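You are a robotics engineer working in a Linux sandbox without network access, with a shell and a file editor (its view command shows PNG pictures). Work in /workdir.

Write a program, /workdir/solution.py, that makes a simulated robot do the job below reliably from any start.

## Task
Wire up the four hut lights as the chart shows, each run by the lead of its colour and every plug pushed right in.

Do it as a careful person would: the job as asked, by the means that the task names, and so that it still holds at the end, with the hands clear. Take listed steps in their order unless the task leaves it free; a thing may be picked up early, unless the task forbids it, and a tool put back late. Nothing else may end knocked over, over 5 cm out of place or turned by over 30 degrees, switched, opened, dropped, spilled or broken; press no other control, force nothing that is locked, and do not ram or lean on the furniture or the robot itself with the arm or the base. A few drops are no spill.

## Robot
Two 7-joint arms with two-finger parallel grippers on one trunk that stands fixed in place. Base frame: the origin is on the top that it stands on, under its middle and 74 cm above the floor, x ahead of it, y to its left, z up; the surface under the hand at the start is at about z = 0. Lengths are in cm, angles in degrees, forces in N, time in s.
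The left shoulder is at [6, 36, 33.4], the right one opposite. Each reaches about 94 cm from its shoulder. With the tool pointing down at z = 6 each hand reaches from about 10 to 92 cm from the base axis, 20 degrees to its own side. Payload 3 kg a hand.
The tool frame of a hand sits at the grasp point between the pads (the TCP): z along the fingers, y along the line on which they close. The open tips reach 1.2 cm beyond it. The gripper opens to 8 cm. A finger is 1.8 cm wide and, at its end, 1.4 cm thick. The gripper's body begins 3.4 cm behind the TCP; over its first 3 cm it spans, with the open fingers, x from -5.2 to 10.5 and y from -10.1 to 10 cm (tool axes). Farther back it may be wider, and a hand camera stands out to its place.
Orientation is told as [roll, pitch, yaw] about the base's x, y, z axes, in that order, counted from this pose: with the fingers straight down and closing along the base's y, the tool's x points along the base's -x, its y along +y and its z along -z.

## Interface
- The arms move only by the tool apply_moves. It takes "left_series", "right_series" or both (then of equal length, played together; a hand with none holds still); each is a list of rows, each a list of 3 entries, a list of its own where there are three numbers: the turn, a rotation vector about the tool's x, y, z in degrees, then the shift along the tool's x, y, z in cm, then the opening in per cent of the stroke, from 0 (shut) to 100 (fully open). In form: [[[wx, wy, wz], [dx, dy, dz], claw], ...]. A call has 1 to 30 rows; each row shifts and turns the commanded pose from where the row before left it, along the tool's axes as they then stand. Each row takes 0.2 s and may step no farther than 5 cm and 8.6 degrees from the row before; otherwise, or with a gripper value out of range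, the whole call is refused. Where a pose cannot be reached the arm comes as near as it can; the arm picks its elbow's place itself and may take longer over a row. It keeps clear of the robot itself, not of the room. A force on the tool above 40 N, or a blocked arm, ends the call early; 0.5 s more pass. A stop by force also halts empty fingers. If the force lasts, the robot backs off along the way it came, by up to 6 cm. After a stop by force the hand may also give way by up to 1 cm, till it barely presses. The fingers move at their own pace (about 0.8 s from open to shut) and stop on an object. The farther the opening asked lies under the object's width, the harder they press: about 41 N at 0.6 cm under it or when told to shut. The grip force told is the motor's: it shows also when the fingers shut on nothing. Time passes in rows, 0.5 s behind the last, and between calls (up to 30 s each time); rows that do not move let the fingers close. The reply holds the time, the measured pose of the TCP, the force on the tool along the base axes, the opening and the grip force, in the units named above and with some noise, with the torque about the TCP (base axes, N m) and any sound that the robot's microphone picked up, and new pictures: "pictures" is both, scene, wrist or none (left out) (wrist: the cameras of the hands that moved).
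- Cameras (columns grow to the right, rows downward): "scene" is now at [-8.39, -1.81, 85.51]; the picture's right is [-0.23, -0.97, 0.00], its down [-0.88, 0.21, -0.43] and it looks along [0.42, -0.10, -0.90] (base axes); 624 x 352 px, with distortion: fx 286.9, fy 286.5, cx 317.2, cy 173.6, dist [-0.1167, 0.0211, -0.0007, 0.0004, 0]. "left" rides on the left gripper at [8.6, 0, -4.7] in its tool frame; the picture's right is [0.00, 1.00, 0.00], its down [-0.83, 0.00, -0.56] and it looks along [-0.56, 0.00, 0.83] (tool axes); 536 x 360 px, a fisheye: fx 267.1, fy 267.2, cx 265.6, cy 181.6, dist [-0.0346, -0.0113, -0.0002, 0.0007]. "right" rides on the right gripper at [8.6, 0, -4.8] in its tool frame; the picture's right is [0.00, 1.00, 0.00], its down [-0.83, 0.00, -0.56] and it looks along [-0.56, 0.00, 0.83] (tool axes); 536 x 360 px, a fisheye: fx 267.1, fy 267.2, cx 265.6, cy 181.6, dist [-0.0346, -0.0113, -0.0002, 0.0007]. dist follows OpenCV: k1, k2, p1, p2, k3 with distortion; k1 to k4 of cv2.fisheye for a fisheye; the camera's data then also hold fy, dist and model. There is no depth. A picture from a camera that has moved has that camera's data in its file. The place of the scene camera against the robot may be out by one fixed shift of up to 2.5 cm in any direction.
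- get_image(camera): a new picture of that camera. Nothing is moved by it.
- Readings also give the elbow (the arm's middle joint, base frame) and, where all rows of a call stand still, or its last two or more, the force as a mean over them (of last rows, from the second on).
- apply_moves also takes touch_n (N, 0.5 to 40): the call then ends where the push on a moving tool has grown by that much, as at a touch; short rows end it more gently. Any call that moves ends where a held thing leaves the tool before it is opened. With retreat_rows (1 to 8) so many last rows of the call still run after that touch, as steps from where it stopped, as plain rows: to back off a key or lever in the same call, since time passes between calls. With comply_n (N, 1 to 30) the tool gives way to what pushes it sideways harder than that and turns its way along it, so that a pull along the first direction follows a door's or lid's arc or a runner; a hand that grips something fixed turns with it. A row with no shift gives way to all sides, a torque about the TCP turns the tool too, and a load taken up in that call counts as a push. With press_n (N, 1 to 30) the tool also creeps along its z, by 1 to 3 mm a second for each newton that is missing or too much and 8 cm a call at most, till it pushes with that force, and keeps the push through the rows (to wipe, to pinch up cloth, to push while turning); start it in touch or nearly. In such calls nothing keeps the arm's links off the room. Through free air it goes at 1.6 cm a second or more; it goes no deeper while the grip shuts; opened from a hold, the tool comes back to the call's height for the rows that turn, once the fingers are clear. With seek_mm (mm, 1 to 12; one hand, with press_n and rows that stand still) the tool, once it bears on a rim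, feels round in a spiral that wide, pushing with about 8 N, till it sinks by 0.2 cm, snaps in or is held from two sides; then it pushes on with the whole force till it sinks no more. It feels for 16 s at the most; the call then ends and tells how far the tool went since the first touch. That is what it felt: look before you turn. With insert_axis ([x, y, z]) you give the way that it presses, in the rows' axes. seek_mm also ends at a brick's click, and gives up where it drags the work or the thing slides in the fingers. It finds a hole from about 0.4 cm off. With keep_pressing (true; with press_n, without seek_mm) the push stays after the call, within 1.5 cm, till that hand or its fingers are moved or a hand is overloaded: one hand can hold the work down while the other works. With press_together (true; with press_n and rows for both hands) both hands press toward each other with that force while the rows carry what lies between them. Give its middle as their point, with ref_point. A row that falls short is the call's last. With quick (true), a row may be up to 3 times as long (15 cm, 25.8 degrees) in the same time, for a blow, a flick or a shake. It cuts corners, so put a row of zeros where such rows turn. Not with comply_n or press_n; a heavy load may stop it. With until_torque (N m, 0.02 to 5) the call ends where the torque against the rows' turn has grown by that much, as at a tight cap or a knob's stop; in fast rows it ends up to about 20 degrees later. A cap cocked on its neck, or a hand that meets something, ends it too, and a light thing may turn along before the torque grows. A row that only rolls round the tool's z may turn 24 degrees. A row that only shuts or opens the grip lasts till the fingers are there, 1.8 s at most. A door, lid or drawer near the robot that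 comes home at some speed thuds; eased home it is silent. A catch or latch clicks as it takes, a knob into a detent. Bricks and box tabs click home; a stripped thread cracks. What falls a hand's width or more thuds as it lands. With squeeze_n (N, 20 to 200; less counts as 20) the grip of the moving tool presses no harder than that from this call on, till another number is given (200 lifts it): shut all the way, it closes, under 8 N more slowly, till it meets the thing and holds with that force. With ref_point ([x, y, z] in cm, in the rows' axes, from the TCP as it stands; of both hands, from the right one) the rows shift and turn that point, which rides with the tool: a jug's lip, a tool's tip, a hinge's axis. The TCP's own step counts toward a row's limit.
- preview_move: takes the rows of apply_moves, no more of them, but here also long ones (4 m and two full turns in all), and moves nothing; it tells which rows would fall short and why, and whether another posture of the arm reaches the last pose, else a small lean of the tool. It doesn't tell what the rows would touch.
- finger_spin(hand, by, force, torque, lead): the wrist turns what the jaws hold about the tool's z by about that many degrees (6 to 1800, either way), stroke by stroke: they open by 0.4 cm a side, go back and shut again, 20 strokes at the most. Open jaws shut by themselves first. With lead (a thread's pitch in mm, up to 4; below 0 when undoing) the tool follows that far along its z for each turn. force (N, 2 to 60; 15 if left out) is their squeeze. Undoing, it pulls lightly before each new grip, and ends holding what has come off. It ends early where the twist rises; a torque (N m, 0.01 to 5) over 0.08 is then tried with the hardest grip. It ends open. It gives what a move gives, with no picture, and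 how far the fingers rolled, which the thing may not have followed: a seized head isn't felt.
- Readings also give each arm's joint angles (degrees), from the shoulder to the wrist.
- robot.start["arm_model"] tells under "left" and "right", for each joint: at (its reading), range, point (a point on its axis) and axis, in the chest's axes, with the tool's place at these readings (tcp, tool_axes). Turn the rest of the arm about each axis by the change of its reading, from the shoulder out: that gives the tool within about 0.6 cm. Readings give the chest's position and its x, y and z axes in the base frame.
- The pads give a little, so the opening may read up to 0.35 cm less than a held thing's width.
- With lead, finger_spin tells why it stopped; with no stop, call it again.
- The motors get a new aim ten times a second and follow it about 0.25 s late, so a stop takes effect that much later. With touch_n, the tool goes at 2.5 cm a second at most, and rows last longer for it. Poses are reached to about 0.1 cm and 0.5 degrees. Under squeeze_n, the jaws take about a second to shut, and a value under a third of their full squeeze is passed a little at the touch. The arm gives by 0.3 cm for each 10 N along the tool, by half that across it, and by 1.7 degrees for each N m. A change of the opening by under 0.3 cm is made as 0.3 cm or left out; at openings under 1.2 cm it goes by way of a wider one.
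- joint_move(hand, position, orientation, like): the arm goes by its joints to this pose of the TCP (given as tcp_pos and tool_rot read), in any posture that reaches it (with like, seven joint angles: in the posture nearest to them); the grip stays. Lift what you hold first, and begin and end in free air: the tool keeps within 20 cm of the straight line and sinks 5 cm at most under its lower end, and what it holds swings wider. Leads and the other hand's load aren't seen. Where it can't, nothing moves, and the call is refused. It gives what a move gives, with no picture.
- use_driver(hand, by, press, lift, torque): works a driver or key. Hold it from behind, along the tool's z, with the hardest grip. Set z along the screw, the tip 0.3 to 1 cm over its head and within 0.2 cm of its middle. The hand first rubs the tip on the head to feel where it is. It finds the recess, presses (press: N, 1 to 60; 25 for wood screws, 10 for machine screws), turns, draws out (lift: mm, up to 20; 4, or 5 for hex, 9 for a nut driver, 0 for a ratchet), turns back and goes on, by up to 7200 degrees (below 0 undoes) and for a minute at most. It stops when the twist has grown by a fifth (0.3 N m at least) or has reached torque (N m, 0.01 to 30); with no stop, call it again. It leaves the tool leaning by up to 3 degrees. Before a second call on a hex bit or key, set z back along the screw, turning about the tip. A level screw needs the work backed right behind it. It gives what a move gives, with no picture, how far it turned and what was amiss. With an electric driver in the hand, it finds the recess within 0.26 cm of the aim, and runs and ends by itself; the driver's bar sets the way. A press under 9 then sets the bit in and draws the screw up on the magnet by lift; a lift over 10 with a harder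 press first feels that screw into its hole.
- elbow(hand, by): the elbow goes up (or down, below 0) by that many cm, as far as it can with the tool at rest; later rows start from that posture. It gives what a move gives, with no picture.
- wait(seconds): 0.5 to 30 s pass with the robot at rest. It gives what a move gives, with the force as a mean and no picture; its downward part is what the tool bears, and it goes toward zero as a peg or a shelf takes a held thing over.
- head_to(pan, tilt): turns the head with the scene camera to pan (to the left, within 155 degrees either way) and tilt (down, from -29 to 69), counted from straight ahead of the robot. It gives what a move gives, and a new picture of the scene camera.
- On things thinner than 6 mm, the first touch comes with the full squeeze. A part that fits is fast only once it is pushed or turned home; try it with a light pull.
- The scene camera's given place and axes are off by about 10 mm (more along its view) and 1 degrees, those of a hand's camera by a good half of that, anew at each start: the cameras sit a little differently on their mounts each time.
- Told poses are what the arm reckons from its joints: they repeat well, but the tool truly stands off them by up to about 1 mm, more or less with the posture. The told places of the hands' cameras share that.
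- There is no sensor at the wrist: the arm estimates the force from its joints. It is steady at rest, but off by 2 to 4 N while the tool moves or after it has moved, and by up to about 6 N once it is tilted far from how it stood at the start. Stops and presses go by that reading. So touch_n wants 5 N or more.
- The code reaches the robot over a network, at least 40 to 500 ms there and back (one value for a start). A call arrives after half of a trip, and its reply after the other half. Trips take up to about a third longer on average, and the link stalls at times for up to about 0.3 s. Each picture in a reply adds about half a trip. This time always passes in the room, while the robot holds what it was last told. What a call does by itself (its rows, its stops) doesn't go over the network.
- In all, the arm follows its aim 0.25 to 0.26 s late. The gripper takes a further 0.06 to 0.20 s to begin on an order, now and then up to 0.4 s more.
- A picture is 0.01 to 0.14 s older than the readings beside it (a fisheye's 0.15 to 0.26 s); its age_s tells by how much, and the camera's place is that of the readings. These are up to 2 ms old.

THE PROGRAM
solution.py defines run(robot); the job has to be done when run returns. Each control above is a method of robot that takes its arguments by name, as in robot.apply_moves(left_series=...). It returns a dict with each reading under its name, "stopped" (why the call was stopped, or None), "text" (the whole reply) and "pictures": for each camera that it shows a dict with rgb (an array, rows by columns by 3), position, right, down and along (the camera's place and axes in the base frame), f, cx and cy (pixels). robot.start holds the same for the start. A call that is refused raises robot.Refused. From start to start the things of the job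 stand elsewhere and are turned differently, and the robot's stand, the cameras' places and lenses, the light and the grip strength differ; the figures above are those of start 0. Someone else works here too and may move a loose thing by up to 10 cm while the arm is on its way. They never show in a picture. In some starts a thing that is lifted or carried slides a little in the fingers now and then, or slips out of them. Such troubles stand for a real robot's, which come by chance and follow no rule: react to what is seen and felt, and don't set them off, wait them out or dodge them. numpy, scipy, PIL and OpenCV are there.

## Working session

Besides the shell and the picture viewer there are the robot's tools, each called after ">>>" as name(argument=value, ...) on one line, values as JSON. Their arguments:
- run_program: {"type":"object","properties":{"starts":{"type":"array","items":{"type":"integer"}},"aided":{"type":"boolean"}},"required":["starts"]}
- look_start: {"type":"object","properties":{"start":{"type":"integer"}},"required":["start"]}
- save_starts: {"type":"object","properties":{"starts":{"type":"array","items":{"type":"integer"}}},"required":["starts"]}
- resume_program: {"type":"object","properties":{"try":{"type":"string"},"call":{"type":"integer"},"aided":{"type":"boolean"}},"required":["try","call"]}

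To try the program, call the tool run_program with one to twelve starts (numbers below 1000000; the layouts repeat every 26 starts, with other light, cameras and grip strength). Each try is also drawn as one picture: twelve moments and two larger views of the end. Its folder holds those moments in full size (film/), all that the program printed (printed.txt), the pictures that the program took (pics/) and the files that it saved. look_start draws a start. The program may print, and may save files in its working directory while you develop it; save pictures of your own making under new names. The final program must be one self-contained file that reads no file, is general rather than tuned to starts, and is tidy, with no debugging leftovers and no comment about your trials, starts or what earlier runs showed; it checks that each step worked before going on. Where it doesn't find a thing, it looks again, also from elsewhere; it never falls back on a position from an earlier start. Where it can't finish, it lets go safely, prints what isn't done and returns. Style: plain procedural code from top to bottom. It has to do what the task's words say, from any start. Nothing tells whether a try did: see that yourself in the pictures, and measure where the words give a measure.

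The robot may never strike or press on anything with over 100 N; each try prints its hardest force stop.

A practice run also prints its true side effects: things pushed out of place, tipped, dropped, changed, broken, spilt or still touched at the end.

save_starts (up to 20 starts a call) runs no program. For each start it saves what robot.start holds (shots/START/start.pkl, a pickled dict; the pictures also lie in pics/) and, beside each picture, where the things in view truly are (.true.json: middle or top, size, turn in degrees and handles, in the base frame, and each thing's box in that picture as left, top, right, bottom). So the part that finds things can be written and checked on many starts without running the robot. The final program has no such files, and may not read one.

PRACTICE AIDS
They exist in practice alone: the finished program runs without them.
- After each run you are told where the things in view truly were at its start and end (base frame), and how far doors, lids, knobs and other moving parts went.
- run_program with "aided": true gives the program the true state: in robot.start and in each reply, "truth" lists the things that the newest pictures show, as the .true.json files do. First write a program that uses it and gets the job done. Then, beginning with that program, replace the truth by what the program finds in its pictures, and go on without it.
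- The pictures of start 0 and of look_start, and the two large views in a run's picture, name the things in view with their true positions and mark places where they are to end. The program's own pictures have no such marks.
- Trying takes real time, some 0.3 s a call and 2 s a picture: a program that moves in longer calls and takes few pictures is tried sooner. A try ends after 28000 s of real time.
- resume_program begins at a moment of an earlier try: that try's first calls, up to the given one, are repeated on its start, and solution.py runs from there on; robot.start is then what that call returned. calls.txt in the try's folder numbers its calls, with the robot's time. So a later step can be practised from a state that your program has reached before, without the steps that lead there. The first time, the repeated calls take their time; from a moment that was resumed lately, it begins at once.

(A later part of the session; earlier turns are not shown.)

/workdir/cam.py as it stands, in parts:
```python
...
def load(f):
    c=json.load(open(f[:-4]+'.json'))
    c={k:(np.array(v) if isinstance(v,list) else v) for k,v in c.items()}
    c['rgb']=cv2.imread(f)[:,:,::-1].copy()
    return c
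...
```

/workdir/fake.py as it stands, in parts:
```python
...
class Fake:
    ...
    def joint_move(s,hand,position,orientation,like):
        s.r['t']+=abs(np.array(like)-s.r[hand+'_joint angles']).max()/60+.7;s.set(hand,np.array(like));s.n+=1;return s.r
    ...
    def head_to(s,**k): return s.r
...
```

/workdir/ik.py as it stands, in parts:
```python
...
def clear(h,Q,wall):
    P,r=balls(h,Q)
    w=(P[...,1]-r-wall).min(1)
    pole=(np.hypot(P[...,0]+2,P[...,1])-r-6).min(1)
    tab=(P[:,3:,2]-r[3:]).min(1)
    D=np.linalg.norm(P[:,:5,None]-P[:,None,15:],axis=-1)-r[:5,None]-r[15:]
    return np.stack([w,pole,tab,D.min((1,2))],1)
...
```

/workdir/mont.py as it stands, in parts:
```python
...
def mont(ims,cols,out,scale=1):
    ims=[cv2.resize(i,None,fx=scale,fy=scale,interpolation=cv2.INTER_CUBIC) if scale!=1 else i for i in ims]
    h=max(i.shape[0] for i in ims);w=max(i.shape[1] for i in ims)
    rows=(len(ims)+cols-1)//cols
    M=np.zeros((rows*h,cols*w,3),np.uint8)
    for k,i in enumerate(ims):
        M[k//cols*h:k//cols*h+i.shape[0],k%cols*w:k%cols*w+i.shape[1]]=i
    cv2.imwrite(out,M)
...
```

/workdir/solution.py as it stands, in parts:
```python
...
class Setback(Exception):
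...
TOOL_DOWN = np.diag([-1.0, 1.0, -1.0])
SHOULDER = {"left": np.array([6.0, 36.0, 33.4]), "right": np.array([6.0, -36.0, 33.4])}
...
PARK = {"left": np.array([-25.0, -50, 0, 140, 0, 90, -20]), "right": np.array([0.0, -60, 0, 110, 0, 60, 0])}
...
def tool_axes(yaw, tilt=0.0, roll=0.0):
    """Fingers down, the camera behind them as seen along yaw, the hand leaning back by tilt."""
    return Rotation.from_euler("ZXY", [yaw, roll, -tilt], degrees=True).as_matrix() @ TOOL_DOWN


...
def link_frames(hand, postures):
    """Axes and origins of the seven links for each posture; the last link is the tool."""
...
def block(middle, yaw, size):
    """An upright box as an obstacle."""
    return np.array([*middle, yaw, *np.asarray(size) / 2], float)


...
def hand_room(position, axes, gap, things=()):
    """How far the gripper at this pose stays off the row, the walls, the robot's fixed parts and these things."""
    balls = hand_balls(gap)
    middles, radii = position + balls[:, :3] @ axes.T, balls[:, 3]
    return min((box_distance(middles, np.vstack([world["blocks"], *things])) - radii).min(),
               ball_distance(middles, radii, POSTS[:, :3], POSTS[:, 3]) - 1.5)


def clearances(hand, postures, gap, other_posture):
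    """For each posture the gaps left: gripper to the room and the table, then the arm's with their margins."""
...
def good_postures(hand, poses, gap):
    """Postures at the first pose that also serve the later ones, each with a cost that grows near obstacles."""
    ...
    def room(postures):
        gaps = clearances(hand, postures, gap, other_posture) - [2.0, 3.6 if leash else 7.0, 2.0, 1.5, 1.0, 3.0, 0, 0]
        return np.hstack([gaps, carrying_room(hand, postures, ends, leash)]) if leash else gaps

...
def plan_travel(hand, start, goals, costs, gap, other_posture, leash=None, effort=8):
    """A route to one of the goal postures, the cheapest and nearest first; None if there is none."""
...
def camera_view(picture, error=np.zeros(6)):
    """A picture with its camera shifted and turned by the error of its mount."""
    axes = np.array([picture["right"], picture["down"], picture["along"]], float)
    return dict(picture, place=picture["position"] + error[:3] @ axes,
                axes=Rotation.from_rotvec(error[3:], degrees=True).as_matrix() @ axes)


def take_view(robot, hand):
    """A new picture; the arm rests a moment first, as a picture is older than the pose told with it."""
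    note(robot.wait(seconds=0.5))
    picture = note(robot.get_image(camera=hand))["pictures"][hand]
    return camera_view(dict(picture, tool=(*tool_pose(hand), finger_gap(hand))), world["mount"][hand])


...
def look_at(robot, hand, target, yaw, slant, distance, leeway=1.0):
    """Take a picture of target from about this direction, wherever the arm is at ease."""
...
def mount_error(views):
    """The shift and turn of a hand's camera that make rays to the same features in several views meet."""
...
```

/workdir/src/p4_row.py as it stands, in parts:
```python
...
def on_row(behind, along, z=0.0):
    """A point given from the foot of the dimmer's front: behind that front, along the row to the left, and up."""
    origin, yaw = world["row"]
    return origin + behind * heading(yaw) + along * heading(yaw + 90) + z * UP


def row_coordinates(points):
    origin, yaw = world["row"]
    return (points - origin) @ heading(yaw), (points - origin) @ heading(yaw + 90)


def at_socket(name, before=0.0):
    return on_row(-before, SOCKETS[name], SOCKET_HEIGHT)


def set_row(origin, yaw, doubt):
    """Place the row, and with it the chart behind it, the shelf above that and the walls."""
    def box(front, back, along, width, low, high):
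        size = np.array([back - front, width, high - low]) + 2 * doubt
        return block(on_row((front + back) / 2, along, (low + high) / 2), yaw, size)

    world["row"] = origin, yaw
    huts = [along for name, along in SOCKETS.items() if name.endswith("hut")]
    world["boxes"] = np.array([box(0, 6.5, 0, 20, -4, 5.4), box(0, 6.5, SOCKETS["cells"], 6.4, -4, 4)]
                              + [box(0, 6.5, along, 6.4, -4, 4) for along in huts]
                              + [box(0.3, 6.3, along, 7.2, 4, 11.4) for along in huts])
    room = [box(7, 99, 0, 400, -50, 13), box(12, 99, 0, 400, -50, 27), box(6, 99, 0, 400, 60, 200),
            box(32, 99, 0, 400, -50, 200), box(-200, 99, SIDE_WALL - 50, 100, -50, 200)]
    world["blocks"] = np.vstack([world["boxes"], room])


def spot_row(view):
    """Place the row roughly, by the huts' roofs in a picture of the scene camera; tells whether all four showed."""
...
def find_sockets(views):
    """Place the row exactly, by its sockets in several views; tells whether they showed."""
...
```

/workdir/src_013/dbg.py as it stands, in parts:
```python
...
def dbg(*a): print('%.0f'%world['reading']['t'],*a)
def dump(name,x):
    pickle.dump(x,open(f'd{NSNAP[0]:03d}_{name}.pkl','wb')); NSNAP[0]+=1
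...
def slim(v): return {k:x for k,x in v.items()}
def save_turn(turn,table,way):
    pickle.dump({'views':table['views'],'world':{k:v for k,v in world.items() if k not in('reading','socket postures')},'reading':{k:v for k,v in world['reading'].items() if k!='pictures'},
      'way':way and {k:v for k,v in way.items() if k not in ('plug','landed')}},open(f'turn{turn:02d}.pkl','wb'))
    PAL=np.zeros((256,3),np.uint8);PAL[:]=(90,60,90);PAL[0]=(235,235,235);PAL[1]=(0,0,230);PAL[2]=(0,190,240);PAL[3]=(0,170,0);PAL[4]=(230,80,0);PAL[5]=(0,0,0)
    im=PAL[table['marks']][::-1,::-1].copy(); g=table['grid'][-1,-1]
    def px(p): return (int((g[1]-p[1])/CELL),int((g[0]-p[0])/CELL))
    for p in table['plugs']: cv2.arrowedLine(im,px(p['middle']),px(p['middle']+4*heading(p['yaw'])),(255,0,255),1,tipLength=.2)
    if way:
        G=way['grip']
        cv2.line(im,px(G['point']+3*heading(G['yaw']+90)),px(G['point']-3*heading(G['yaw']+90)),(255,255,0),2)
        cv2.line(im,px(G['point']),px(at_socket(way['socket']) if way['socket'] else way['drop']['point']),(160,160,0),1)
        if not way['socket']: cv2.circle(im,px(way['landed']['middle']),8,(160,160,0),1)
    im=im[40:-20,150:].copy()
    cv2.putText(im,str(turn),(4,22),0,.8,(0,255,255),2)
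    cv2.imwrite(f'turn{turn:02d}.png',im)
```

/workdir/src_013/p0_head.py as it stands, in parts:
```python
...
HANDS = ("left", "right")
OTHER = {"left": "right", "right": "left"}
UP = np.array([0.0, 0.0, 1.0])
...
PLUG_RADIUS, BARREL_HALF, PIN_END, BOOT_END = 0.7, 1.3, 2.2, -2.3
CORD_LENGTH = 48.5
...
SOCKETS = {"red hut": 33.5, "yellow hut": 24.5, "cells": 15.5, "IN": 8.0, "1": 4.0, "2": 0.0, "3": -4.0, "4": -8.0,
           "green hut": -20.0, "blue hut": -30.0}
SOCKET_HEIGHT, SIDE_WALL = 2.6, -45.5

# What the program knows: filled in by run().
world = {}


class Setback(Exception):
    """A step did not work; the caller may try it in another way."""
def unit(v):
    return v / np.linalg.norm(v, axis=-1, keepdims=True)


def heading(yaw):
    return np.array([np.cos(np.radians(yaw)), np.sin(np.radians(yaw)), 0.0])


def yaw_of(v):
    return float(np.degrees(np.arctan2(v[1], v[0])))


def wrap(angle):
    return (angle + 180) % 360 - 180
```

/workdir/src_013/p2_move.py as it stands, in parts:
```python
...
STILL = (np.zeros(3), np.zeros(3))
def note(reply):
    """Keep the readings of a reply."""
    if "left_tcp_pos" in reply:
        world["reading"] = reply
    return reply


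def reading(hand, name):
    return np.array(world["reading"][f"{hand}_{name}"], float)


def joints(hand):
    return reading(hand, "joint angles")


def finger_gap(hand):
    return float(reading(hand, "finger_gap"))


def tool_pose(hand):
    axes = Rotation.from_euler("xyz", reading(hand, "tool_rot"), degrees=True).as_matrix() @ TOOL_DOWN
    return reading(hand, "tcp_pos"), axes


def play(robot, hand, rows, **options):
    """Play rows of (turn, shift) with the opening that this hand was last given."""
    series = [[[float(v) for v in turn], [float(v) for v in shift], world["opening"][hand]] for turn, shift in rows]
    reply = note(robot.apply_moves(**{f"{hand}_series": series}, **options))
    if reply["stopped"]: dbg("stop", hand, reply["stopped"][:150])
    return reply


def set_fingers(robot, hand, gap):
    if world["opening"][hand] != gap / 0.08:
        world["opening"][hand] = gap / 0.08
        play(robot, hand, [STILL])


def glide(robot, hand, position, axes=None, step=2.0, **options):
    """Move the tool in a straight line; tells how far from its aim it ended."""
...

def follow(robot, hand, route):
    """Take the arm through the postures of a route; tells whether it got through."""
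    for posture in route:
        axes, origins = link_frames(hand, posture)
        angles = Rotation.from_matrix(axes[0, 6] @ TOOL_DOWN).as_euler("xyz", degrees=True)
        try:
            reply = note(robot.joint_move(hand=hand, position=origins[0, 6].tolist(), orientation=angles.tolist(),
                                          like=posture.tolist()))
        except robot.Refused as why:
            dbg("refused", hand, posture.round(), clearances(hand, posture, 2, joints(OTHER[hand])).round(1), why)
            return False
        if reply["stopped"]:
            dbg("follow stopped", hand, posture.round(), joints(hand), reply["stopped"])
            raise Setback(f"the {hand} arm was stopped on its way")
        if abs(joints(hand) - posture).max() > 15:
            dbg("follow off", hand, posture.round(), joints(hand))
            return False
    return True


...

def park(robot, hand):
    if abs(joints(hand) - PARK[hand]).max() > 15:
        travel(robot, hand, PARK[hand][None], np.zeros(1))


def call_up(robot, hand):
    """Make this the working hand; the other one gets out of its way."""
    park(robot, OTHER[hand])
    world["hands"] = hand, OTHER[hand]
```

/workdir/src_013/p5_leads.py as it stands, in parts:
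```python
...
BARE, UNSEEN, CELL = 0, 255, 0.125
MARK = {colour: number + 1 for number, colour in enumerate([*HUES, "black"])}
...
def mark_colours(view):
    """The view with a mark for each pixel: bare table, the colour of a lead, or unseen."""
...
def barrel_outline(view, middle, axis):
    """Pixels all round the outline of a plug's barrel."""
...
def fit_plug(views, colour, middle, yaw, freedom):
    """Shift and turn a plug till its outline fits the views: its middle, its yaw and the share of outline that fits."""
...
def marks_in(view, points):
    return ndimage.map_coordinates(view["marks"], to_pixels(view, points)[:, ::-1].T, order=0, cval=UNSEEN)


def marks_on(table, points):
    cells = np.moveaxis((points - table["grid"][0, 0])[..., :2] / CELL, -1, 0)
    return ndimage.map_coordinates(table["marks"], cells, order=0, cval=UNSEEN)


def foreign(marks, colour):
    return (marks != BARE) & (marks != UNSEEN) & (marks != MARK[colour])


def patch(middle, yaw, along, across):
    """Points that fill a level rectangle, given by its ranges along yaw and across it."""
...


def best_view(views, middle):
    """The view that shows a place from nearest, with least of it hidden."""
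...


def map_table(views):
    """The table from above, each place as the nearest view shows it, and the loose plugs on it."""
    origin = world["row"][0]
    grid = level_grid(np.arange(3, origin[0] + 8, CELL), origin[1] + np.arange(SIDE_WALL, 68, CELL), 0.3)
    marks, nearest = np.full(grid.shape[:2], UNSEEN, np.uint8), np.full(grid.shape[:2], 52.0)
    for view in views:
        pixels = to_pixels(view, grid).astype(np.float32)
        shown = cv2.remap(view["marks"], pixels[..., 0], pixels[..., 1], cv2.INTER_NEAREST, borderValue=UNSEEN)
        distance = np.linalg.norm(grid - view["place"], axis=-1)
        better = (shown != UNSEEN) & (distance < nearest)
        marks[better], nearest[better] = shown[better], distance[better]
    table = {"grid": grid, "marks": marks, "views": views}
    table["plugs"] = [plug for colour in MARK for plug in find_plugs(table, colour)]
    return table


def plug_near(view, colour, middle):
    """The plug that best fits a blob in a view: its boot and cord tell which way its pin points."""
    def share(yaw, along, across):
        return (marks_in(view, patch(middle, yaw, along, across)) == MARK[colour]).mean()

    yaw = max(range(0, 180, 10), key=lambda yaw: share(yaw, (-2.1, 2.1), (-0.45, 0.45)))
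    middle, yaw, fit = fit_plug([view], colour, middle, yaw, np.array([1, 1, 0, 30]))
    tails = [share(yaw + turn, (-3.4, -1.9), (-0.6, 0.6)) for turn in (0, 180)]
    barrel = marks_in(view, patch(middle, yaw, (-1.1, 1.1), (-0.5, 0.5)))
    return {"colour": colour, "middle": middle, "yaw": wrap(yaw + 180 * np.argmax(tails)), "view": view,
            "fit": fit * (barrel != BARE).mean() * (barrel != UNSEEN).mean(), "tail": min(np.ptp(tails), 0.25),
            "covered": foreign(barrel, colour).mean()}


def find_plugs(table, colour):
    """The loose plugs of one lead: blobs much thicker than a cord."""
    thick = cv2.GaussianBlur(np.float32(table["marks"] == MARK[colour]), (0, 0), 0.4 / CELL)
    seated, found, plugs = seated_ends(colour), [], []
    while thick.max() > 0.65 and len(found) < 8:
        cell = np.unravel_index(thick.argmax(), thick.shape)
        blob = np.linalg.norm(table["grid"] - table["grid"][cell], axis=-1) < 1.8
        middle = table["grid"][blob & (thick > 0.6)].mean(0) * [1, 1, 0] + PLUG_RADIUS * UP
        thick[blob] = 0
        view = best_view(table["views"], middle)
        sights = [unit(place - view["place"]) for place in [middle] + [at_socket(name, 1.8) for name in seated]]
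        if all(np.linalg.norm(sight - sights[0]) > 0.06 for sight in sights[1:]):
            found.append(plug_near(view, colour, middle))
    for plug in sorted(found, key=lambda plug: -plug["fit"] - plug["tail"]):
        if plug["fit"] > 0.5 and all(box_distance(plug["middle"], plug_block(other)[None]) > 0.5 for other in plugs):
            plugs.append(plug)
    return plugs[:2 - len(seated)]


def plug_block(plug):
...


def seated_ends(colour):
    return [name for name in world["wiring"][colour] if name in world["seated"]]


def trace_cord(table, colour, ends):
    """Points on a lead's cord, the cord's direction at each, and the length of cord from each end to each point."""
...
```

```bash
cd /workdir && cat > src/p6_choose.py <<'E'


# ---------------------------------------------------------------- choosing what to do

# Grips, each as the hand's turn off the lead's direction and the opening that this takes.
PLUG_GRIPS = (0, 2.4), (20, 3.3), (-20, 3.3), (40, 4.6), (-40, 4.6)
TOWING_GRIPS = PLUG_GRIPS + ((60, 5.0), (-60, 5.0), (90, 5.8))
CORD_GRIPS = (0, 1.6), (30, 2.6), (-30, 2.6), (50, 3.8), (-50, 3.8)
GRIP_GAP, HOVER = 2.4, 5.0

# For each tilt of the hand that puts a plug in, how far behind the barrel's middle the TCP lies.
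GRIP_BEHIND = {12: 0.45, 30: 0.72}


def free_sockets(colour):
    return [name for name in WIRING[colour] if name not in world["seated"]]


def cord_anchor(name):
    """Where the cord leaves a plug that sits in this socket."""
    return at_socket(name, BARREL_HALF - BOOT_END)


def tried(*tags, near=None):
    """How often a step with these tags has fallen short of seating a plug; only near these points, if any are given."""
    return sum((near is None or np.linalg.norm((near - place)[..., :2], axis=-1) < 2.5) * 1
               for done, place in world["tried"] if set(tags) <= done)


def unease(table, colour, points):
    """How awkward a plug would be to pick up at these points: by the row or the robot, far out, or among other leads."""
    behind, along = row_coordinates(points)
    apart = np.linalg.norm(points[..., None, :2] - [SHOULDER["left"][:2], SHOULDER["right"][:2], (0, 0)], axis=-1)
    return (np.maximum(behind + 10.5, 0) / 2 * (along < 43) + np.maximum([24, 24, 19] - apart, 0).sum(-1) / 5
            + np.maximum(-22 - along, 0) / 15 + np.maximum(along - 54, 0) / 6
            + 5 * on_map(table, table["crowding"][colour], points, 0) + 0.7 * tried(colour, near=points))


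def obstacles(table, but=None):
    """The plugs, seated and loose, as boxes."""
    seated = [block(at_socket(name, 2.3) - 1.3 * UP, world["row"][1], [4.6, 1.3, 4.0]) for name in world["seated"]]
    return seated + [plug_block(plug) for plug in table["plugs"] if plug is not but]


def tcp_height(tips, tilt):
    return tips + 1.2 * np.cos(np.radians(tilt)) + 0.9 * abs(np.sin(np.radians(tilt)))


def grip_poses(grip):
    """The tool's poses above a grip and at it; None where the hand has no room."""
    axes = tool_axes(grip["yaw"], grip["tilt"])
    position = grip["point"] + axes[:, 2] * (tcp_height(grip["tips"], grip["tilt"]) - grip["point"][2]) / axes[2, 2]
    poses = [(position - HOVER * axes[:, 2], axes), (position, axes)]
    return poses if all(hand_room(*pose, grip["gap"], grip["things"]) > 0.3 for pose in poses[::-1]) else None


def socket_poses(name, axes, held):
    """Tool poses above and before a socket, right before it and in it, for a plug whose middle is at held."""
    home, back = at_socket(name, BARREL_HALF) - axes @ held, -heading(world["row"][1])
    return [(home + 2.6 * back + 2.5 * UP, axes), (home + 1.5 * back, axes), (home, axes)]


def in_hand(tilt, along=0.0):
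    """A point on a held plug's axis, in the tool's frame."""
    return tool_axes(0, tilt).T @ [GRIP_BEHIND[tilt] + along, 0, -0.9]


def socket_postures(hand, name, tilt):
    """Postures from which a plug held at this tilt goes into a socket, and their costs."""
    if (hand, name, tilt) not in world["socket postures"]:
        goals, costs = [np.zeros((0, 7))], [np.zeros(0)]
        for roll in (0, -8, 8, -16, 16, -24):
            poses = socket_poses(name, tool_axes(world["row"][1], tilt, roll), in_hand(tilt))
            if hand_room(*poses[-1], GRIP_GAP) > -0.2:
                postures, cost = good_postures(hand, poses, GRIP_GAP)
                goals.append(postures)
                costs.append(cost + abs(roll) / 40)
        world["socket postures"][hand, name, tilt] = np.vstack(goals), np.concatenate(costs)
    return world["socket postures"][hand, name, tilt]


def leash_of(colour, held_end, used=0.0):
    """Where the lead is fast, how much cord is free from there, and where that cord ends in the tool's frame."""
    for name in seated_ends(colour):
        return cord_anchor(name), CORD_LENGTH - 2.5 - used, held_end
    return np.zeros(3), 1000.0, held_end


def plugging_cost(table, plug, name):
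    """What putting this plug into this socket does to the lead's other end, or to the plugs that its loop will cover."""
    colour, alongs = plug["colour"], [SOCKETS[end] for end in WIRING[plug["colour"]]]
    others = [other for other in table["plugs"] if other is not plug]
    if seated_ends(colour):
        return 0.25 * sum(min(alongs) - 3 < row_coordinates(other["middle"])[1] < max(alongs) + 3 for other in others)
    twisted = (SOCKETS[name] > np.mean(alongs)) != (plug["yaw"] > world["row"][1])
    for mate in (other for other in others if other["colour"] == colour):
        cord = (mate["middle"] - cord_anchor(name)) * [1, 1, 0]
        slack = CORD_LENGTH - np.linalg.norm(cord)
        moved = mate["middle"] + unit(cord) * min(slack, 0.4 * slack)
        worse = unease(table, colour, moved) - unease(table, colour, mate["middle"])
        return 4.0 * twisted + max(slack, 0) / 20 + max(-slack, 0) / 50 + 0.6 * worse
    return 4.0 * twisted + 0.5


def plugging_ideas(table, plug):
    """Ways to pick a plug up as it lies and put it in; the tips stay above any other cord that lies beside it."""
    colour, things = plug["colour"], obstacles(table, plug)
    costs = {name: plugging_cost(table, plug, name) for name in free_sockets(colour)}
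    for (turn, gap), tilt in itertools.product(PLUG_GRIPS, GRIP_BEHIND):
        yaw, reach = plug["yaw"] + turn, gap / 2 + 1.7
        beside = foreign(marks_on(table, patch(plug["middle"], yaw, (-1.8, 1.0), (-reach, reach))), colour).sum() > 3
        tips = 0.33 if beside else 0.12
        back = GRIP_BEHIND[tilt] - (tcp_height(tips, tilt) - PLUG_RADIUS) * np.tan(np.radians(tilt))
        grip = {"plug": plug, "part": "plug", "point": plug["middle"] - back * heading(plug["yaw"]), "back": back,
                "yaw": yaw, "tilt": tilt, "gap": gap, "tips": tips, "things": things, "widths": (1.0, 1.4),
                "leash": leash_of(colour, in_hand(tilt, BOOT_END))}
        for name, hand in itertools.product(costs, HANDS):
            cost = (costs[name] + abs(turn) / 80 + 0.3 * beside + 0.1 * (tilt > 12) + 12 * plug["covered"]
                    + 0.4 * tried(name, hand, tilt) + tried(colour, "plug", near=plug["middle"]))
            yield {"cost": cost, "grip": grip, "hand": hand, "socket": name}


def landings(table, plugs, point, trails):
    """The best few places to draw a point of a lead to, with their costs; trails are the lengths from it to the plugs."""
    colour = plugs[0]["colour"]
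    spots = on_row(*(-np.mgrid[10:23:2, -54:28:3].reshape(2, -1, 1)), point[2])
    anchor, length, _ = leash_of(colour, None, trails[0])
    way = np.linalg.norm(spots - point, axis=1)
    costs = way / 80 + 99 * ((way < 6) | (np.linalg.norm(spots - anchor, axis=1) > length - 2))
    costs += 0.3 * unease(table, colour, spots)
    for plug, trail in zip(plugs, trails):
        middles = np.tile(plug["middle"], (len(spots), 1))
        for share in np.linspace(0, 1, 20):
            pull = (point + share * (spots - point) - middles) * [1, 1, 0] + 1e-6
            middles += unit(pull) * np.maximum(np.linalg.norm(pull, axis=1, keepdims=True) - trail, 0)
        pushed = np.linalg.norm(point - plug["middle"]) - np.linalg.norm(spots - middles, axis=1)
        freed = np.minimum(np.linalg.norm(middles - plug["middle"], axis=1) / 6, 1)
        costs += (unease(table, colour, middles) - unease(table, colour, plug["middle"]) + np.maximum(pushed, 0) / 8
                  - freed * min(12 * plug["covered"] + 2 * (not plug["fit"]), 3))
    best = []
    for i in np.argsort(costs):
        if len(best) < 4 and costs[i] < 9 and all(np.linalg.norm(spots[i] - spot) > 7 for _, spot in best):
            best.append((costs[i], spots[i]))
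    return best


def towing_holds(table, plugs):
    """The places on a lead to draw it by: part, plug, point, the lead's direction there, lengths to the plugs, cost."""
    for plug in (plug for plug in plugs if plug["fit"]):
        trails = [(np.linalg.norm(other["middle"] - plug["middle"]) + CORD_LENGTH + 4) / 2 * (other is not plug)
                  for other in plugs]
        yield "plug", plug, plug["middle"], plug["yaw"], trails, 12 * plug["covered"]
    points, yaws, lengths = trace_cord(table, plugs[0]["colour"], [plug["middle"] for plug in plugs])
    for point, yaw, trails in zip(points, yaws, lengths.T):
        if 4.5 < trails.min() < 36:
            yield "cord", plugs[trails.argmin()], point, yaw, np.minimum(trails, CORD_LENGTH), 0.9


def towing_ideas(table, plugs):
    """Ways to draw a lead, by a plug or by its cord, to where its plugs are easier to pick up."""
    colour = plugs[0]["colour"]
    for part, plug, point, along, trails, risk in towing_holds(table, plugs):
        spots, things = landings(table, plugs, point, trails), obstacles(table, plug if part == "plug" else None)
        risk += 1.2 + 0.3 * tried(colour, "tow") + tried(colour, part, "tow", near=point)
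        for turn, gap in TOWING_GRIPS if part == "plug" else CORD_GRIPS:
            under = marks_on(table, patch(point, along + turn, (-1.0, 1.0), (-gap / 2 - 1.6, gap / 2 + 1.6)))
            beside = foreign(under, colour).sum() > 2
            if part == "cord" and (beside or (under == MARK[colour]).mean() > 0.2):
                continue
            for yaw, tilt in itertools.product((along + turn, along + turn + 180), (8, 30, -12)):
                grip = {"plug": plug, "part": part, "point": point, "back": 0.0, "yaw": yaw, "tilt": tilt, "gap": gap,
                        "tips": 0.33 if part == "plug" else -0.05, "things": things,
                        "widths": (0.9, 4.8) if part == "plug" else (0.05, 0.6),
                        "leash": leash_of(colour, np.zeros(3), trails[0])}
                for (cost, spot), hand in itertools.product(spots, HANDS):
                    cost += risk + abs(turn) / 100 + abs(tilt - 8) / 150 + 0.2 * beside
                    yield {"cost": cost, "grip": grip, "hand": hand, "socket": None, "spot": spot}


def drop_of(idea):
    """Where a tow lets go, and the postures for it: the hand turns with the cord as far as the arm can."""
    grip = idea["grip"]
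    ends = [cord_anchor(name) - 14 * heading(world["row"][1]) for name in seated_ends(grip["plug"]["colour"])]
    swing = sum(wrap(yaw_of(idea["spot"] - end) - grip["plug"]["yaw"]) for end in ends if grip["part"] == "plug")
    aslant = wrap(2 * (grip["plug"]["yaw"] - grip["yaw"])) / 2 * (grip["gap"] < 5.5 and grip["part"] == "plug")
    for share in (1, 0.5, 0):
        poses = grip_poses(dict(grip, point=idea["spot"], yaw=grip["yaw"] + share * (swing + aslant), tips=grip["tips"] + 0.35))
        goals = poses and good_postures(idea["hand"], poses, grip["gap"])
        if goals and len(goals[1]):
            return poses, goals
    return None, ((), ())


def with_postures(idea):
    """The idea with the arm's postures at both ends and what they cost; None if the arm can't take them."""
    grip, hand = idea["grip"], idea["hand"]
    if "poses" not in grip:
        grip["poses"] = grip_poses(grip)
    if not grip["poses"] or (idea["socket"] and not len(socket_postures(hand, idea["socket"], grip["tilt"])[1])):
        return None
    if hand not in grip:
        grip[hand] = good_postures(hand, grip["poses"], grip["gap"])
    if not len(grip[hand][1]):
        return None
    drop, goals = (None, socket_postures(hand, idea["socket"], grip["tilt"])) if idea["socket"] else drop_of(idea)
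    if not len(goals[1]):
        return None
    costs = grip[hand][1] + (np.linalg.norm(grip[hand][0][:, None] - goals[0], axis=-1) / 400 + goals[1]).min(1)
    return dict(idea, drop=drop, goals=goals, starts=(grip[hand][0], costs),
                cost=idea["cost"] + costs.min() + 0.25 * (hand != world["hands"][0]))


def with_route(way):
    """The way with one posture to start from, if the arm can get there and carry the lead on from there; else None."""
    hand, grip, (postures, costs) = way["hand"], way["grip"], way["starts"]
    other, limit = PARK[OTHER[hand]], costs.min() + 0.7
    for _ in range(2):
        start = postures[costs.argmin()]
        if (costs.min() < limit and plan_travel(hand, start, *way["goals"], 1.4, other, grip["leash"], effort=2)
                and plan_travel(hand, joints(hand), start[None], np.zeros(1), grip["gap"], other, effort=4)):
            return dict(way, start=start)
        costs = costs + 9 * (abs(postures - start).max(1) < 40)
    return None


def unseen_plug(table, colour):
    """A stand-in for a plug that no view shows: the far end of what shows of its cord."""
    known = [plug["middle"] for plug in table["plugs"] if plug["colour"] == colour]
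    known += [cord_anchor(name) for name in seated_ends(colour)] + [on_row(-15, 0)]
    points, _, (lengths,) = trace_cord(table, colour, known[:1])
    if not (lengths < 60).any():
        return []
    end = points[np.where(lengths < 60, lengths, 0).argmax()]
    return [{"colour": colour, "middle": end + PLUG_RADIUS * UP, "yaw": 0.0, "fit": 0, "covered": 0}]


def choose_step(table):
    """The cheapest next step. Ideas are worked out best first, and only as far as it takes to tell."""
    ideas = []
    for colour in filter(free_sockets, WIRING):
        plugs = [plug for plug in table["plugs"] if plug["colour"] == colour]
        for plug in plugs:
            ideas += plugging_ideas(table, plug)
        if len(plugs) < len(free_sockets(colour)):
            plugs += unseen_plug(table, colour)
        if plugs:
            ideas += towing_ideas(table, plugs)
    queue, routes = sorted((idea["cost"] + 0.8, number, idea) for number, idea in enumerate(ideas)), 0
    while queue and routes < 12:
        _, number, idea = heapq.heappop(queue)
        if "starts" not in idea:
            way = with_postures(idea)
            if way:
                heapq.heappush(queue, (way["cost"], number, way))
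        elif len(idea["grip"][idea["hand"]][1]):
            way, routes = with_route(idea), routes + 1
            if way:
                return way
            dbg("no route for", idea["grip"]["plug"]["colour"], idea["hand"], idea["socket"], idea["grip"]["point"], round(idea["grip"]["yaw"]), idea["grip"]["tilt"])
            idea["grip"][idea["hand"]] = (), ()
    return None
E
python - <<'E'
s=open('/workdir/src/p5_leads.py').read()
s=s.replace('''def marks_on(table, points):
    cells = np.moveaxis((points - table["grid"][0, 0])[..., :2] / CELL, -1, 0)
    return ndimage.map_coordinates(table["marks"], cells, order=0, cval=UNSEEN)
''','''def on_map(table, values, points, outside):
    cells = np.atleast_2d(points - table["grid"][0, 0])[:, :2].T / CELL
    return ndimage.map_coordinates(values, cells, order=0, cval=outside).reshape(points.shape[:-1])


def marks_on(table, points):
    return on_map(table, table["marks"], points, UNSEEN)
''')
s=s.replace('''        shown = cv2.remap(view["marks"], pixels[..., 0]''','''        shown = cv2.remap(view["marks"], pixels[..., 0]''')
s=s.replace('''    table = {"grid": grid, "marks": marks, "views": views}
''','''    crowding = {colour: cv2.GaussianBlur(np.float32(foreign(marks, colour)), (0, 0), 1.5 / CELL) for colour in MARK}
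    table = {"grid": grid, "marks": marks, "crowding": crowding, "views": views}
''')
s=s.replace('''        view = best_view(table["views"], middle)
        sights = [unit(place - view["place"]) for place in [middle] + [at_socket(name, 1.8) for name in seated]]
        if all(np.linalg.norm(sight - sights[0]) > 0.06 for sight in sights[1:]):
            found.append(plug_near(view, colour, middle))
''','''        found.append(plug_near(best_view(table["views"], middle), colour, middle))
''')
s=s.replace("seated, found, plugs = seated_ends(colour), [], []","found, plugs = [], []").replace("plugs[:2 - len(seated)]","plugs[:2 - len(seated_ends(colour))]")
s=s.replace('world["wiring"]','WIRING')
s=s.replace('''def map_table(views):
    """The table from above, each place as the nearest view shows it, and the loose plugs on it."""
''','''def without_seated(view):
    """The view with the plugs that sit in sockets blanked out."""
    marks = view["marks"].copy()
    for name in world["seated"]:
        for before in (BARREL_HALF, BARREL_HALF + 0.8):
            outline = np.int32(barrel_outline(view, at_socket(name, before), heading(world["row"][1])))
            cv2.fillPoly(marks, [outline], UNSEEN)
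            cv2.polylines(marks, [outline], True, UNSEEN, 3)
    return dict(view, marks=marks)


def map_table(views):
    """The table from above, each place as the nearest view shows it, and the loose plugs on it."""
    views = [without_seated(view) for view in views]
''')
open('/workdir/src/p5_leads.py','w').write(s)
s=open('/workdir/src/p4_row.py').read()
s=s.replace("room = [box(7, 99,","room = [box(8.5, 99,")
open('/workdir/src/p4_row.py','w').write(s)
s=open('/workdir/src/p0_head.py').read()
s=s.replace('''SOCKET_HEIGHT, SIDE_WALL = 2.6, -45.5
''','''SOCKET_HEIGHT, SIDE_WALL = 2.6, -45.5

# The chart: the two sockets that each lead joins.
WIRING = {"black": ("cells", "IN"), "yellow": ("yellow hut", "1"), "blue": ("blue hut", "2"), "red": ("red hut", "3"),
          "green": ("green hut", "4")}
''')
open('/workdir/src/p0_head.py','w').write(s)
s=open('/workdir/src/p2_move.py').read()
i=s.index('def follow(');j=s.index('def park(')
s=s[:i]+'''def is_at(hand, posture):
    """Whether the elbow and the tool stand as in this posture."""
    return abs(np.diff(link_frames(hand, [posture, joints(hand)])[1], axis=0)).max() < 4


def follow(robot, hand, route):
    """Take the arm through the postures of a route, in shorter moves where one is refused; ends where it can't go on."""
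    route = list(route)
    while route:
        axes, origins = link_frames(hand, route[0])
        angles = Rotation.from_matrix(axes[0, 6] @ TOOL_DOWN).as_euler("xyz", degrees=True)
        try:
            reply = note(robot.joint_move(hand=hand, position=origins[0, 6].tolist(), orientation=angles.tolist(),
                                          like=route[0].tolist()))
        except robot.Refused:
            dbg("refused", hand, joints(hand).round(), route[0].round(), clearances(hand, np.linspace(joints(hand), route[0], 9), 2, joints(OTHER[hand])).min(0)[:7].round(1))
            if np.linalg.norm(route[0] - joints(hand)) > 30:
                route.insert(0, (route[0] + joints(hand)) / 2)
                continue
            world["refused"][hand] = np.vstack([world["refused"][hand], route[0]])
            world["socket postures"].clear()
            return
        if reply["stopped"]:
            dbg("follow stopped", hand, route[0].round(), joints(hand), reply["stopped"])
            raise Setback(f"the {hand} arm was stopped on its way")
        if abs(joints(hand) - route.pop(0)).max() > 15:
            dbg("follow off", hand, joints(hand), len(route))
            return


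def travel(robot, hand, goals, costs, leash=None):
    """Take the arm through free air to one of the goal postures."""
    for _ in range(5):
        route = plan_travel(hand, joints(hand), goals, costs, finger_gap(hand), joints(OTHER[hand]), leash)
        if not route:
            dbg("no route", hand, joints(hand), len(goals), goals[:1].round(), joints(OTHER[hand]))
            break
        follow(robot, hand, route)
        if is_at(hand, route[-1]) and np.linalg.norm(tool_pose(hand)[0] - link_frames(hand, route[-1])[1][0, 6]) < 0.8:
            return
        costs = costs + 0.5 * (abs(goals - route[-1]).max(1) < 25)
    raise Setback(f"the {hand} arm found no way")


'''+s[j:]
s=s.replace("    if abs(joints(hand) - PARK[hand]).max() > 15:\n","    if not is_at(hand, PARK[hand]):\n")
open('/workdir/src/p2_move.py','w').write(s)
E
cat > src/p7_act.py <<'E'


# ---------------------------------------------------------------- doing it

def holds(hand, grip):
    return grip["widths"][0] < finger_gap(hand) < grip["widths"][1]


def look_again(robot, hand, grip):
    """From above a grip, check that the lead still lies there; gives how far off it the two views show the plug."""
    plug, view = grip["plug"], mark_colours(take_view(robot, hand))
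    dump("hover", (view, {k: v for k, v in plug.items() if k != "view"}))
    marks = marks_in(view, patch(grip["point"], grip["yaw"], (-0.6, 0.6), (-0.5, 0.5)))
    doubted = tried(plug["colour"], near=grip["point"])
    if (marks == MARK[plug["colour"]]).mean() < 0.1 and (marks == BARE).mean() > 0.5 and not doubted:
        raise Setback("it no longer lies there")
    if grip["part"] == "plug":
        middle, yaw, fit = fit_plug([plug["view"], view], plug["colour"], plug["middle"], plug["yaw"], [1, 1, 0.5, 30])
        dbg("hover fit", (middle - plug["middle"]).round(2), round(wrap(yaw - plug["yaw"])), round(fit, 2))
        if fit > 0.6 and np.linalg.norm(middle - plug["middle"]) < 0.8:
            return middle - plug["middle"]
        if not doubted:
            raise Setback("it does not lie as it did")
    return np.zeros(3)


def pick_up(robot, way):
    """Grip the lead and lift it; gives the plug's middle and its axis in the tool's frame."""
    hand, grip = way["hand"], way["grip"]
    call_up(robot, hand)
    set_fingers(robot, hand, grip["gap"])
    travel(robot, hand, way["start"][None], np.zeros(1))
    off = look_again(robot, hand, grip)
    off[2] = max(off[2] - 0.15, 0) * (off[2] > 0.3)
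    (above, axes), (position, _) = grip["poses"]
    glide(robot, hand, position + off - 0.7 * axes[:, 2], axes, touch_n=8)
    short = glide(robot, hand, position + off, axes, step=0.14, touch_n=6)
    if short > 0.45:
        raise Setback(f"the fingers met something on their way down {short:.2f}")
    set_fingers(robot, hand, 0)
    position, now = tool_pose(hand)
    dbg("shut", finger_gap(hand), "short %.2f" % short, position, reading(hand, "contact_force"))
    if not holds(hand, grip):
        raise Setback("the fingers did not get it")
    if glide(robot, hand, above, axes, touch_n=12) > 1.5 or not holds(hand, grip):
        raise Setback("it did not come up")
    middle = grip["point"] + off + grip["back"] * heading(grip["yaw"])
    return now.T @ (middle - position) * [1, 0, 1], unit(now.T @ heading(grip["yaw"]) * [1, 0, 1])


def put_down(robot, hand, poses, gap):
    """From the upper of two poses, lower the lead to the other, let go and rise again."""
    glide(robot, hand, *poses[1], touch_n=8)
    set_fingers(robot, hand, gap)
    glide(robot, hand, *poses[0])


def wiggle(robot, hand, axis):
    """Press a plug that sticks half way in, leading it round in a small spiral; tells whether it snapped home."""
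    side, laps = np.array([0.0, 1.0, 0.0]), np.linspace(0, 2.5, 21)[:, None]
    spiral = laps / 10 * (np.cos(2 * np.pi * laps) * side + np.sin(2 * np.pi * laps) * np.cross(axis, side))
    shifts = np.diff(np.vstack([spiral, np.zeros(3)]), axis=0)
    reply = play(robot, hand, [(np.zeros(3), shift) for shift in shifts], press_n=PUSH, insert_axis=axis.tolist())
    return "heard: snap" in reply["text"]


def push_home(robot, hand, name, held, axis):
    """Put the held plug into a socket, feeling for the hole; tells whether it snapped in."""
    inward, axes = heading(world["row"][1]), tool_pose(hand)[1]
    axes = Rotation.align_vectors([inward], [axes @ axis])[0].as_matrix() @ axes
    above, before, home = (position for position, _ in socket_poses(name, axes, held))
    for spiral in (6, 10, 10):
        if glide(robot, hand, before, axes, step=1.2, touch_n=10) > 0.6:
            break
        reply = play(robot, hand, [STILL] * 3, press_n=PUSH, seek_mm=spiral, insert_axis=axis.tolist())
        dbg("seek", name, (tool_pose(hand)[0] - home).round(2), finger_gap(hand), reading(hand, "contact_force"), [l[-22:] for l in reply["text"].split("\n") if "heard" in l or "went" in l])
        snapped = "heard: snap" in reply["text"]
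        if not snapped and "it sank" in (reply["stopped"] or ""):
            snapped = wiggle(robot, hand, axis)
            dbg("wiggle", snapped, (tool_pose(hand)[0] - home).round(2), finger_gap(hand), reading(hand, "contact_force"))
        if snapped:
            set_fingers(robot, hand, GRIP_GAP)
            glide(robot, hand, above, axes)
            return True
        glide(robot, hand, tool_pose(hand)[0] - 1.3 * inward, axes)
    glide(robot, hand, above, axes)
    return False


def do_step(robot, way):
    hand, grip = way["hand"], way["grip"]
    held, axis = pick_up(robot, way)
    travel(robot, hand, *way["goals"], grip["leash"])
    if not holds(hand, grip):
        raise Setback("it slipped out on the way")
    if not way["socket"]:
        put_down(robot, hand, way["drop"], grip["gap"])
    elif push_home(robot, hand, way["socket"], held, axis):
        world["seated"].add(way["socket"])
    else:
        raise Setback("it did not go in")


def let_go(robot, way):
    """After a setback: put back what the hand holds, and leave it open and above the table."""
    hand, grip = way["hand"], way["grip"]
    if world["opening"][hand] == 0 and holds(hand, grip) and tool_pose(hand)[0][2] > 3.5:
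        try:
            travel(robot, hand, way["start"][None], np.zeros(1), grip["leash"])
            above, (position, axes) = grip["poses"]
            put_down(robot, hand, [above, (position + 0.35 * UP, axes)], grip["gap"])
        except Setback:
            glide(robot, hand, tool_pose(hand)[0] * [1, 1, 0] + 2.2 * UP, touch_n=7)
    set_fingers(robot, hand, grip["gap"])
    position, axes = tool_pose(hand)
    if position[2] < 5.5:
        glide(robot, hand, position - (5.8 - position[2]) / -axes[2, 2] * axes[:, 2])


def look_down(robot, places):
    """Views from above these places, the nearest first, by the working hand as far as it gets there."""
    views = []
    while places:
        here = tool_pose(world["hands"][0])[0]
        place = places.pop(int(np.argmin([np.linalg.norm(place - here) for place in places])))
        for hand in world["hands"]:
            try:
                call_up(robot, hand)
                views.append(mark_colours(look_at(robot, hand, place, 0, 6, 27, leeway=2)))
                break
            except Setback as why:
                dbg("look", hand, why)
    return views


def shows_seated(views, colour, name):
    """The share of a seated plug's place that the views show in its colour."""
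    marks = np.concatenate([marks_in(view, patch(at_socket(name), world["row"][1], (-2.4, -1.0), (-0.5, 0.5)))
                            for view in views if np.linalg.norm(view["place"] - at_socket(name)) < 45] + [[UNSEEN]])
    return ((marks == MARK[colour]).sum() + 1) / (np.isin(marks, (BARE, MARK[colour])).sum() + 1)


def survey(robot, turn):
    """Map the table, and notice any plug that has come out again. The places to look from differ from turn to turn."""
    shift = (0, 3, -3)[turn % 3]
    views = look_down(robot, [on_row(-9.7 - shift / 3, along + shift) for along in (31, 3, -25)])
    shares = {}
    for colour in WIRING:
        for name in seated_ends(colour):
            shares[name] = round(shows_seated(views, colour, name), 2)
            if shares[name] < 0.4:
                dbg("came out", name)
                world["seated"].remove(name)
    if shares and min(shares.values()) < .85: dbg("shares", shares)
    world["raw"] = views
    return map_table(views)


def get_ready(robot):
    """Find the row, take both hands out from over the chart, and learn how their cameras sit."""
    found = spot_row(camera_view(robot.start["pictures"]["scene"]))
    for pan, tilt in ((0, 60), (-25, 55), (20, 55), (0, 45)):
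        found = found or spot_row(camera_view(note(robot.head_to(pan=pan, tilt=tilt))["pictures"]["scene"]))
    if not found:
        raise Setback("the huts do not show")
    for hand in HANDS:
        set_fingers(robot, hand, GRIP_GAP)
        glide(robot, hand, np.maximum(tool_pose(hand)[0], [-99, -99, 32]), step=4)
        glide(robot, hand, np.minimum(tool_pose(hand)[0], [on_row(2, 0)[0], 99, 99]), step=4)
    views = {hand: [] for hand in HANDS}
    for hand, side in (("right", -1), ("left", 1)):
        call_up(robot, hand)
        for behind, along, yaw, slant, distance in ((-11, 24, 0, 0, 26), (0, 24, 0, 40, 24), (0, 14, 30, 50, 22), (0, 4, 0, 50, 22),
                                                   (0, 0, -35, 40, 22), (2, 0, -70, 10, 22), (2, 0, 60, 10, 22)):
            try:
                views[hand].append(look_at(robot, hand, on_row(behind, side * along, 4), side * yaw, slant, distance))
            except Setback as why:
                dbg("look", hand, why)
        world["mount"][hand] = mount_error(views[hand])
        if world["mount"][hand] is None:
            raise Setback(f"the {hand} camera could not be calibrated")
    if not find_sockets([camera_view(view, world["mount"][hand]) for hand in HANDS for view in views[hand][1:5]]):
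        raise Setback("the sockets do not show")


def run(robot):
    world.update({"reading": robot.start, "opening": {hand: 100.0 for hand in HANDS}, "hands": HANDS, "seated": set(),
                  "mount": {hand: np.zeros(6) for hand in HANDS}, "tried": [], "socket postures": {},
                  "refused": {hand: np.full((1, 7), 999.0) for hand in HANDS}})
    get_ready(robot)
    idle = 0
    for turn in range(45):
        table = survey(robot, turn)
        t0 = time.process_time()
        way = choose_step(table)
        save_turn(turn, table, way)
        if len(world["seated"]) == len(SOCKETS) or idle > 2:
            break
        idle = 0 if way else idle + 1
        if way:
            grip = way["grip"]
            say_way(turn, way, time.process_time() - t0)
            try:
                do_step(robot, way)
            except Setback as why:
                dbg("SETBACK", why)
                let_go(robot, way)
            if way["socket"] not in world["seated"]:
                tags = {grip["plug"]["colour"], grip["part"], grip["tilt"], way["hand"], way["socket"] or "tow"}
                world["tried"].append((tags, grip["point"]))
    for hand in world["hands"]:
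        park(robot, hand)
    print("seated", len(world["seated"]), "missing", set(SOCKETS) - world["seated"], "turns", turn, "tried", len(world["tried"]))
E
python - <<'E'
s=open('/workdir/src/p6_choose.py').read()
s=s.replace("GRIP_GAP, HOVER = 2.4, 5.0","GRIP_GAP, HOVER, PUSH = 2.4, 5.0, 29")
open('/workdir/src/p6_choose.py','w').write(s)
s=open('/workdir/src/p5_leads.py').read()
s=s.replace("np.array([1, 1, 0, 30])","[1, 1, 0, 30]")
open('/workdir/src/p5_leads.py','w').write(s)
s=open('/workdir/src/dbg.py').read()
i=s.index('def save_turn')
s=s[:i]+'''def say_way(turn,way,cpu):
    G=way["grip"];P=G["plug"]
    dbg("TURN",turn,P["colour"],P["middle"][:2].round(1),round(P["yaw"]),way["hand"],way["socket"] or "tow %s %s to %s"%(G["part"],G["point"][:2].round(1),way["spot"][:2].round(1)),"turn",round(wrap(G["yaw"]-P["yaw"])),"tilt",G["tilt"],"tips",G["tips"],"cost %.2f cpu %.1f"%(way["cost"],cpu))
def save_turn(turn,table,way):
    pickle.dump({'views':world['raw'],'world':{k:v for k,v in world.items() if k not in('reading','socket postures','raw')},'reading':{k:v for k,v in world['reading'].items() if k!='pictures'}},open(f'turn{turn:02d}.pkl','wb'))
    cv2.imwrite(f'turn{turn:02d}.png',draw_turn(turn,table,way))
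def draw_turn(turn,table,way):
    PAL=np.zeros((256,3),np.uint8);PAL[:]=(90,60,90);PAL[0]=(235,235,235);PAL[1]=(0,0,230);PAL[2]=(0,190,240);PAL[3]=(0,170,0);PAL[4]=(230,80,0);PAL[5]=(0,0,0)
    im=PAL[table['marks']][::-1,::-1].copy(); g=table['grid'][-1,-1]
    def px(p): return (int((g[1]-p[1])/CELL),int((g[0]-p[0])/CELL))
    for p in table['plugs']: cv2.arrowedLine(im,px(p['middle']),px(p['middle']+4*heading(p['yaw'])),(255,0,255),1,tipLength=.2)
    if way:
        G=way['grip']
        cv2.line(im,px(G['point']+3*heading(G['yaw']+90)),px(G['point']-3*heading(G['yaw']+90)),(255,255,0),2)
        cv2.line(im,px(G['point']),px(at_socket(way['socket']) if way['socket'] else way['spot']),(160,160,0),1)
    im=im[40:-40,60:].copy()
    cv2.putText(im,str(turn),(4,22),0,.8,(0,255,255),2)
    return im
'''
open('/workdir/src/dbg.py','w').write(s)
E
sh mk.sh
cat > ld.py <<'E'
import sys,glob,os
exec(open('/workdir/solution.py').read())
def load_turn(d,t,remark=False):
    D=pickle.load(open(f'{d}/turn{t:02d}.pkl','rb'))
    world.clear();world.update({"tried":[],"refused":{h:np.full((1,7),999.) for h in HANDS}});world.update(D['world']);world['reading']=D['reading'];world['socket postures']={}
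    set_row(*world['row'],0)
    return D,map_table([mark_colours(v) for v in D['views']] if remark else D['views'])
if __name__=='__main__':
    from mont import mont
    ims=[]
    for t in map(int,sys.argv[2:]):
        D,T=load_turn(sys.argv[1],t);t0=time.process_time();w=choose_step(T)
        if w: say_way(t,w,time.process_time()-t0)
        ims.append(draw_turn(t,T,w))
    mont(ims,2,'v/a.png',0.9)
E
OMP_NUM_THREADS=1 python ld.py runs/013_start0 0 1 4 6 13 22 25 28
```

```text
76 TURN 0 yellow [33.1  2.3] 97 right tow plug [33.1  2.3] to [19.7 16.5] turn 0 tilt 8 tips 0.33 cost -2.69 cpu 5.8
115 TURN 1 yellow [ 38.1 -54. ] -86 left tow cord [ 32.9 -32.1] to [ 17.6 -13.5] turn 73 tilt 8 tips -0.05 cost -1.20 cpu 11.3
262 TURN 4 blue [35.7 10.2] 0 right tow cord [33.   4.1] to [19.7 16.5] turn 68 tilt 8 tips -0.05 cost -3.01 cpu 1.9
340 TURN 6 blue [38.6 17.4] 105 left tow cord [34.7  1.7] to [ 17.6 -10.5] turn -98 tilt 8 tips -0.05 cost -0.51 cpu 1.6
694 TURN 13 red [33.  26.5] 81 right tow plug [33.  26.5] to [27.7 22.5] turn -40 tilt 30 tips 0.33 cost 0.64 cpu 3.8
1056 TURN 22 green [19.6 11.3] 88 right tow plug [19.6 11.3] to [29.8 34.5] turn 0 tilt 8 tips 0.33 cost 0.84 cpu 1.5
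1181 TURN 25 green [ 23.1 -43.4] -37 right tow plug [ 23.1 -43.4] to [ 23.6 -19.5] turn -160 tilt 30 tips 0.33 cost 1.57 cpu 5.7
1304 TURN 28 yellow [ 32.4 -12.3] 61 left tow plug [ 32.4 -12.3] to [ 27.6 -22.5] turn -40 tilt 8 tips 0.33 cost 0.65 cpu 0.6
```

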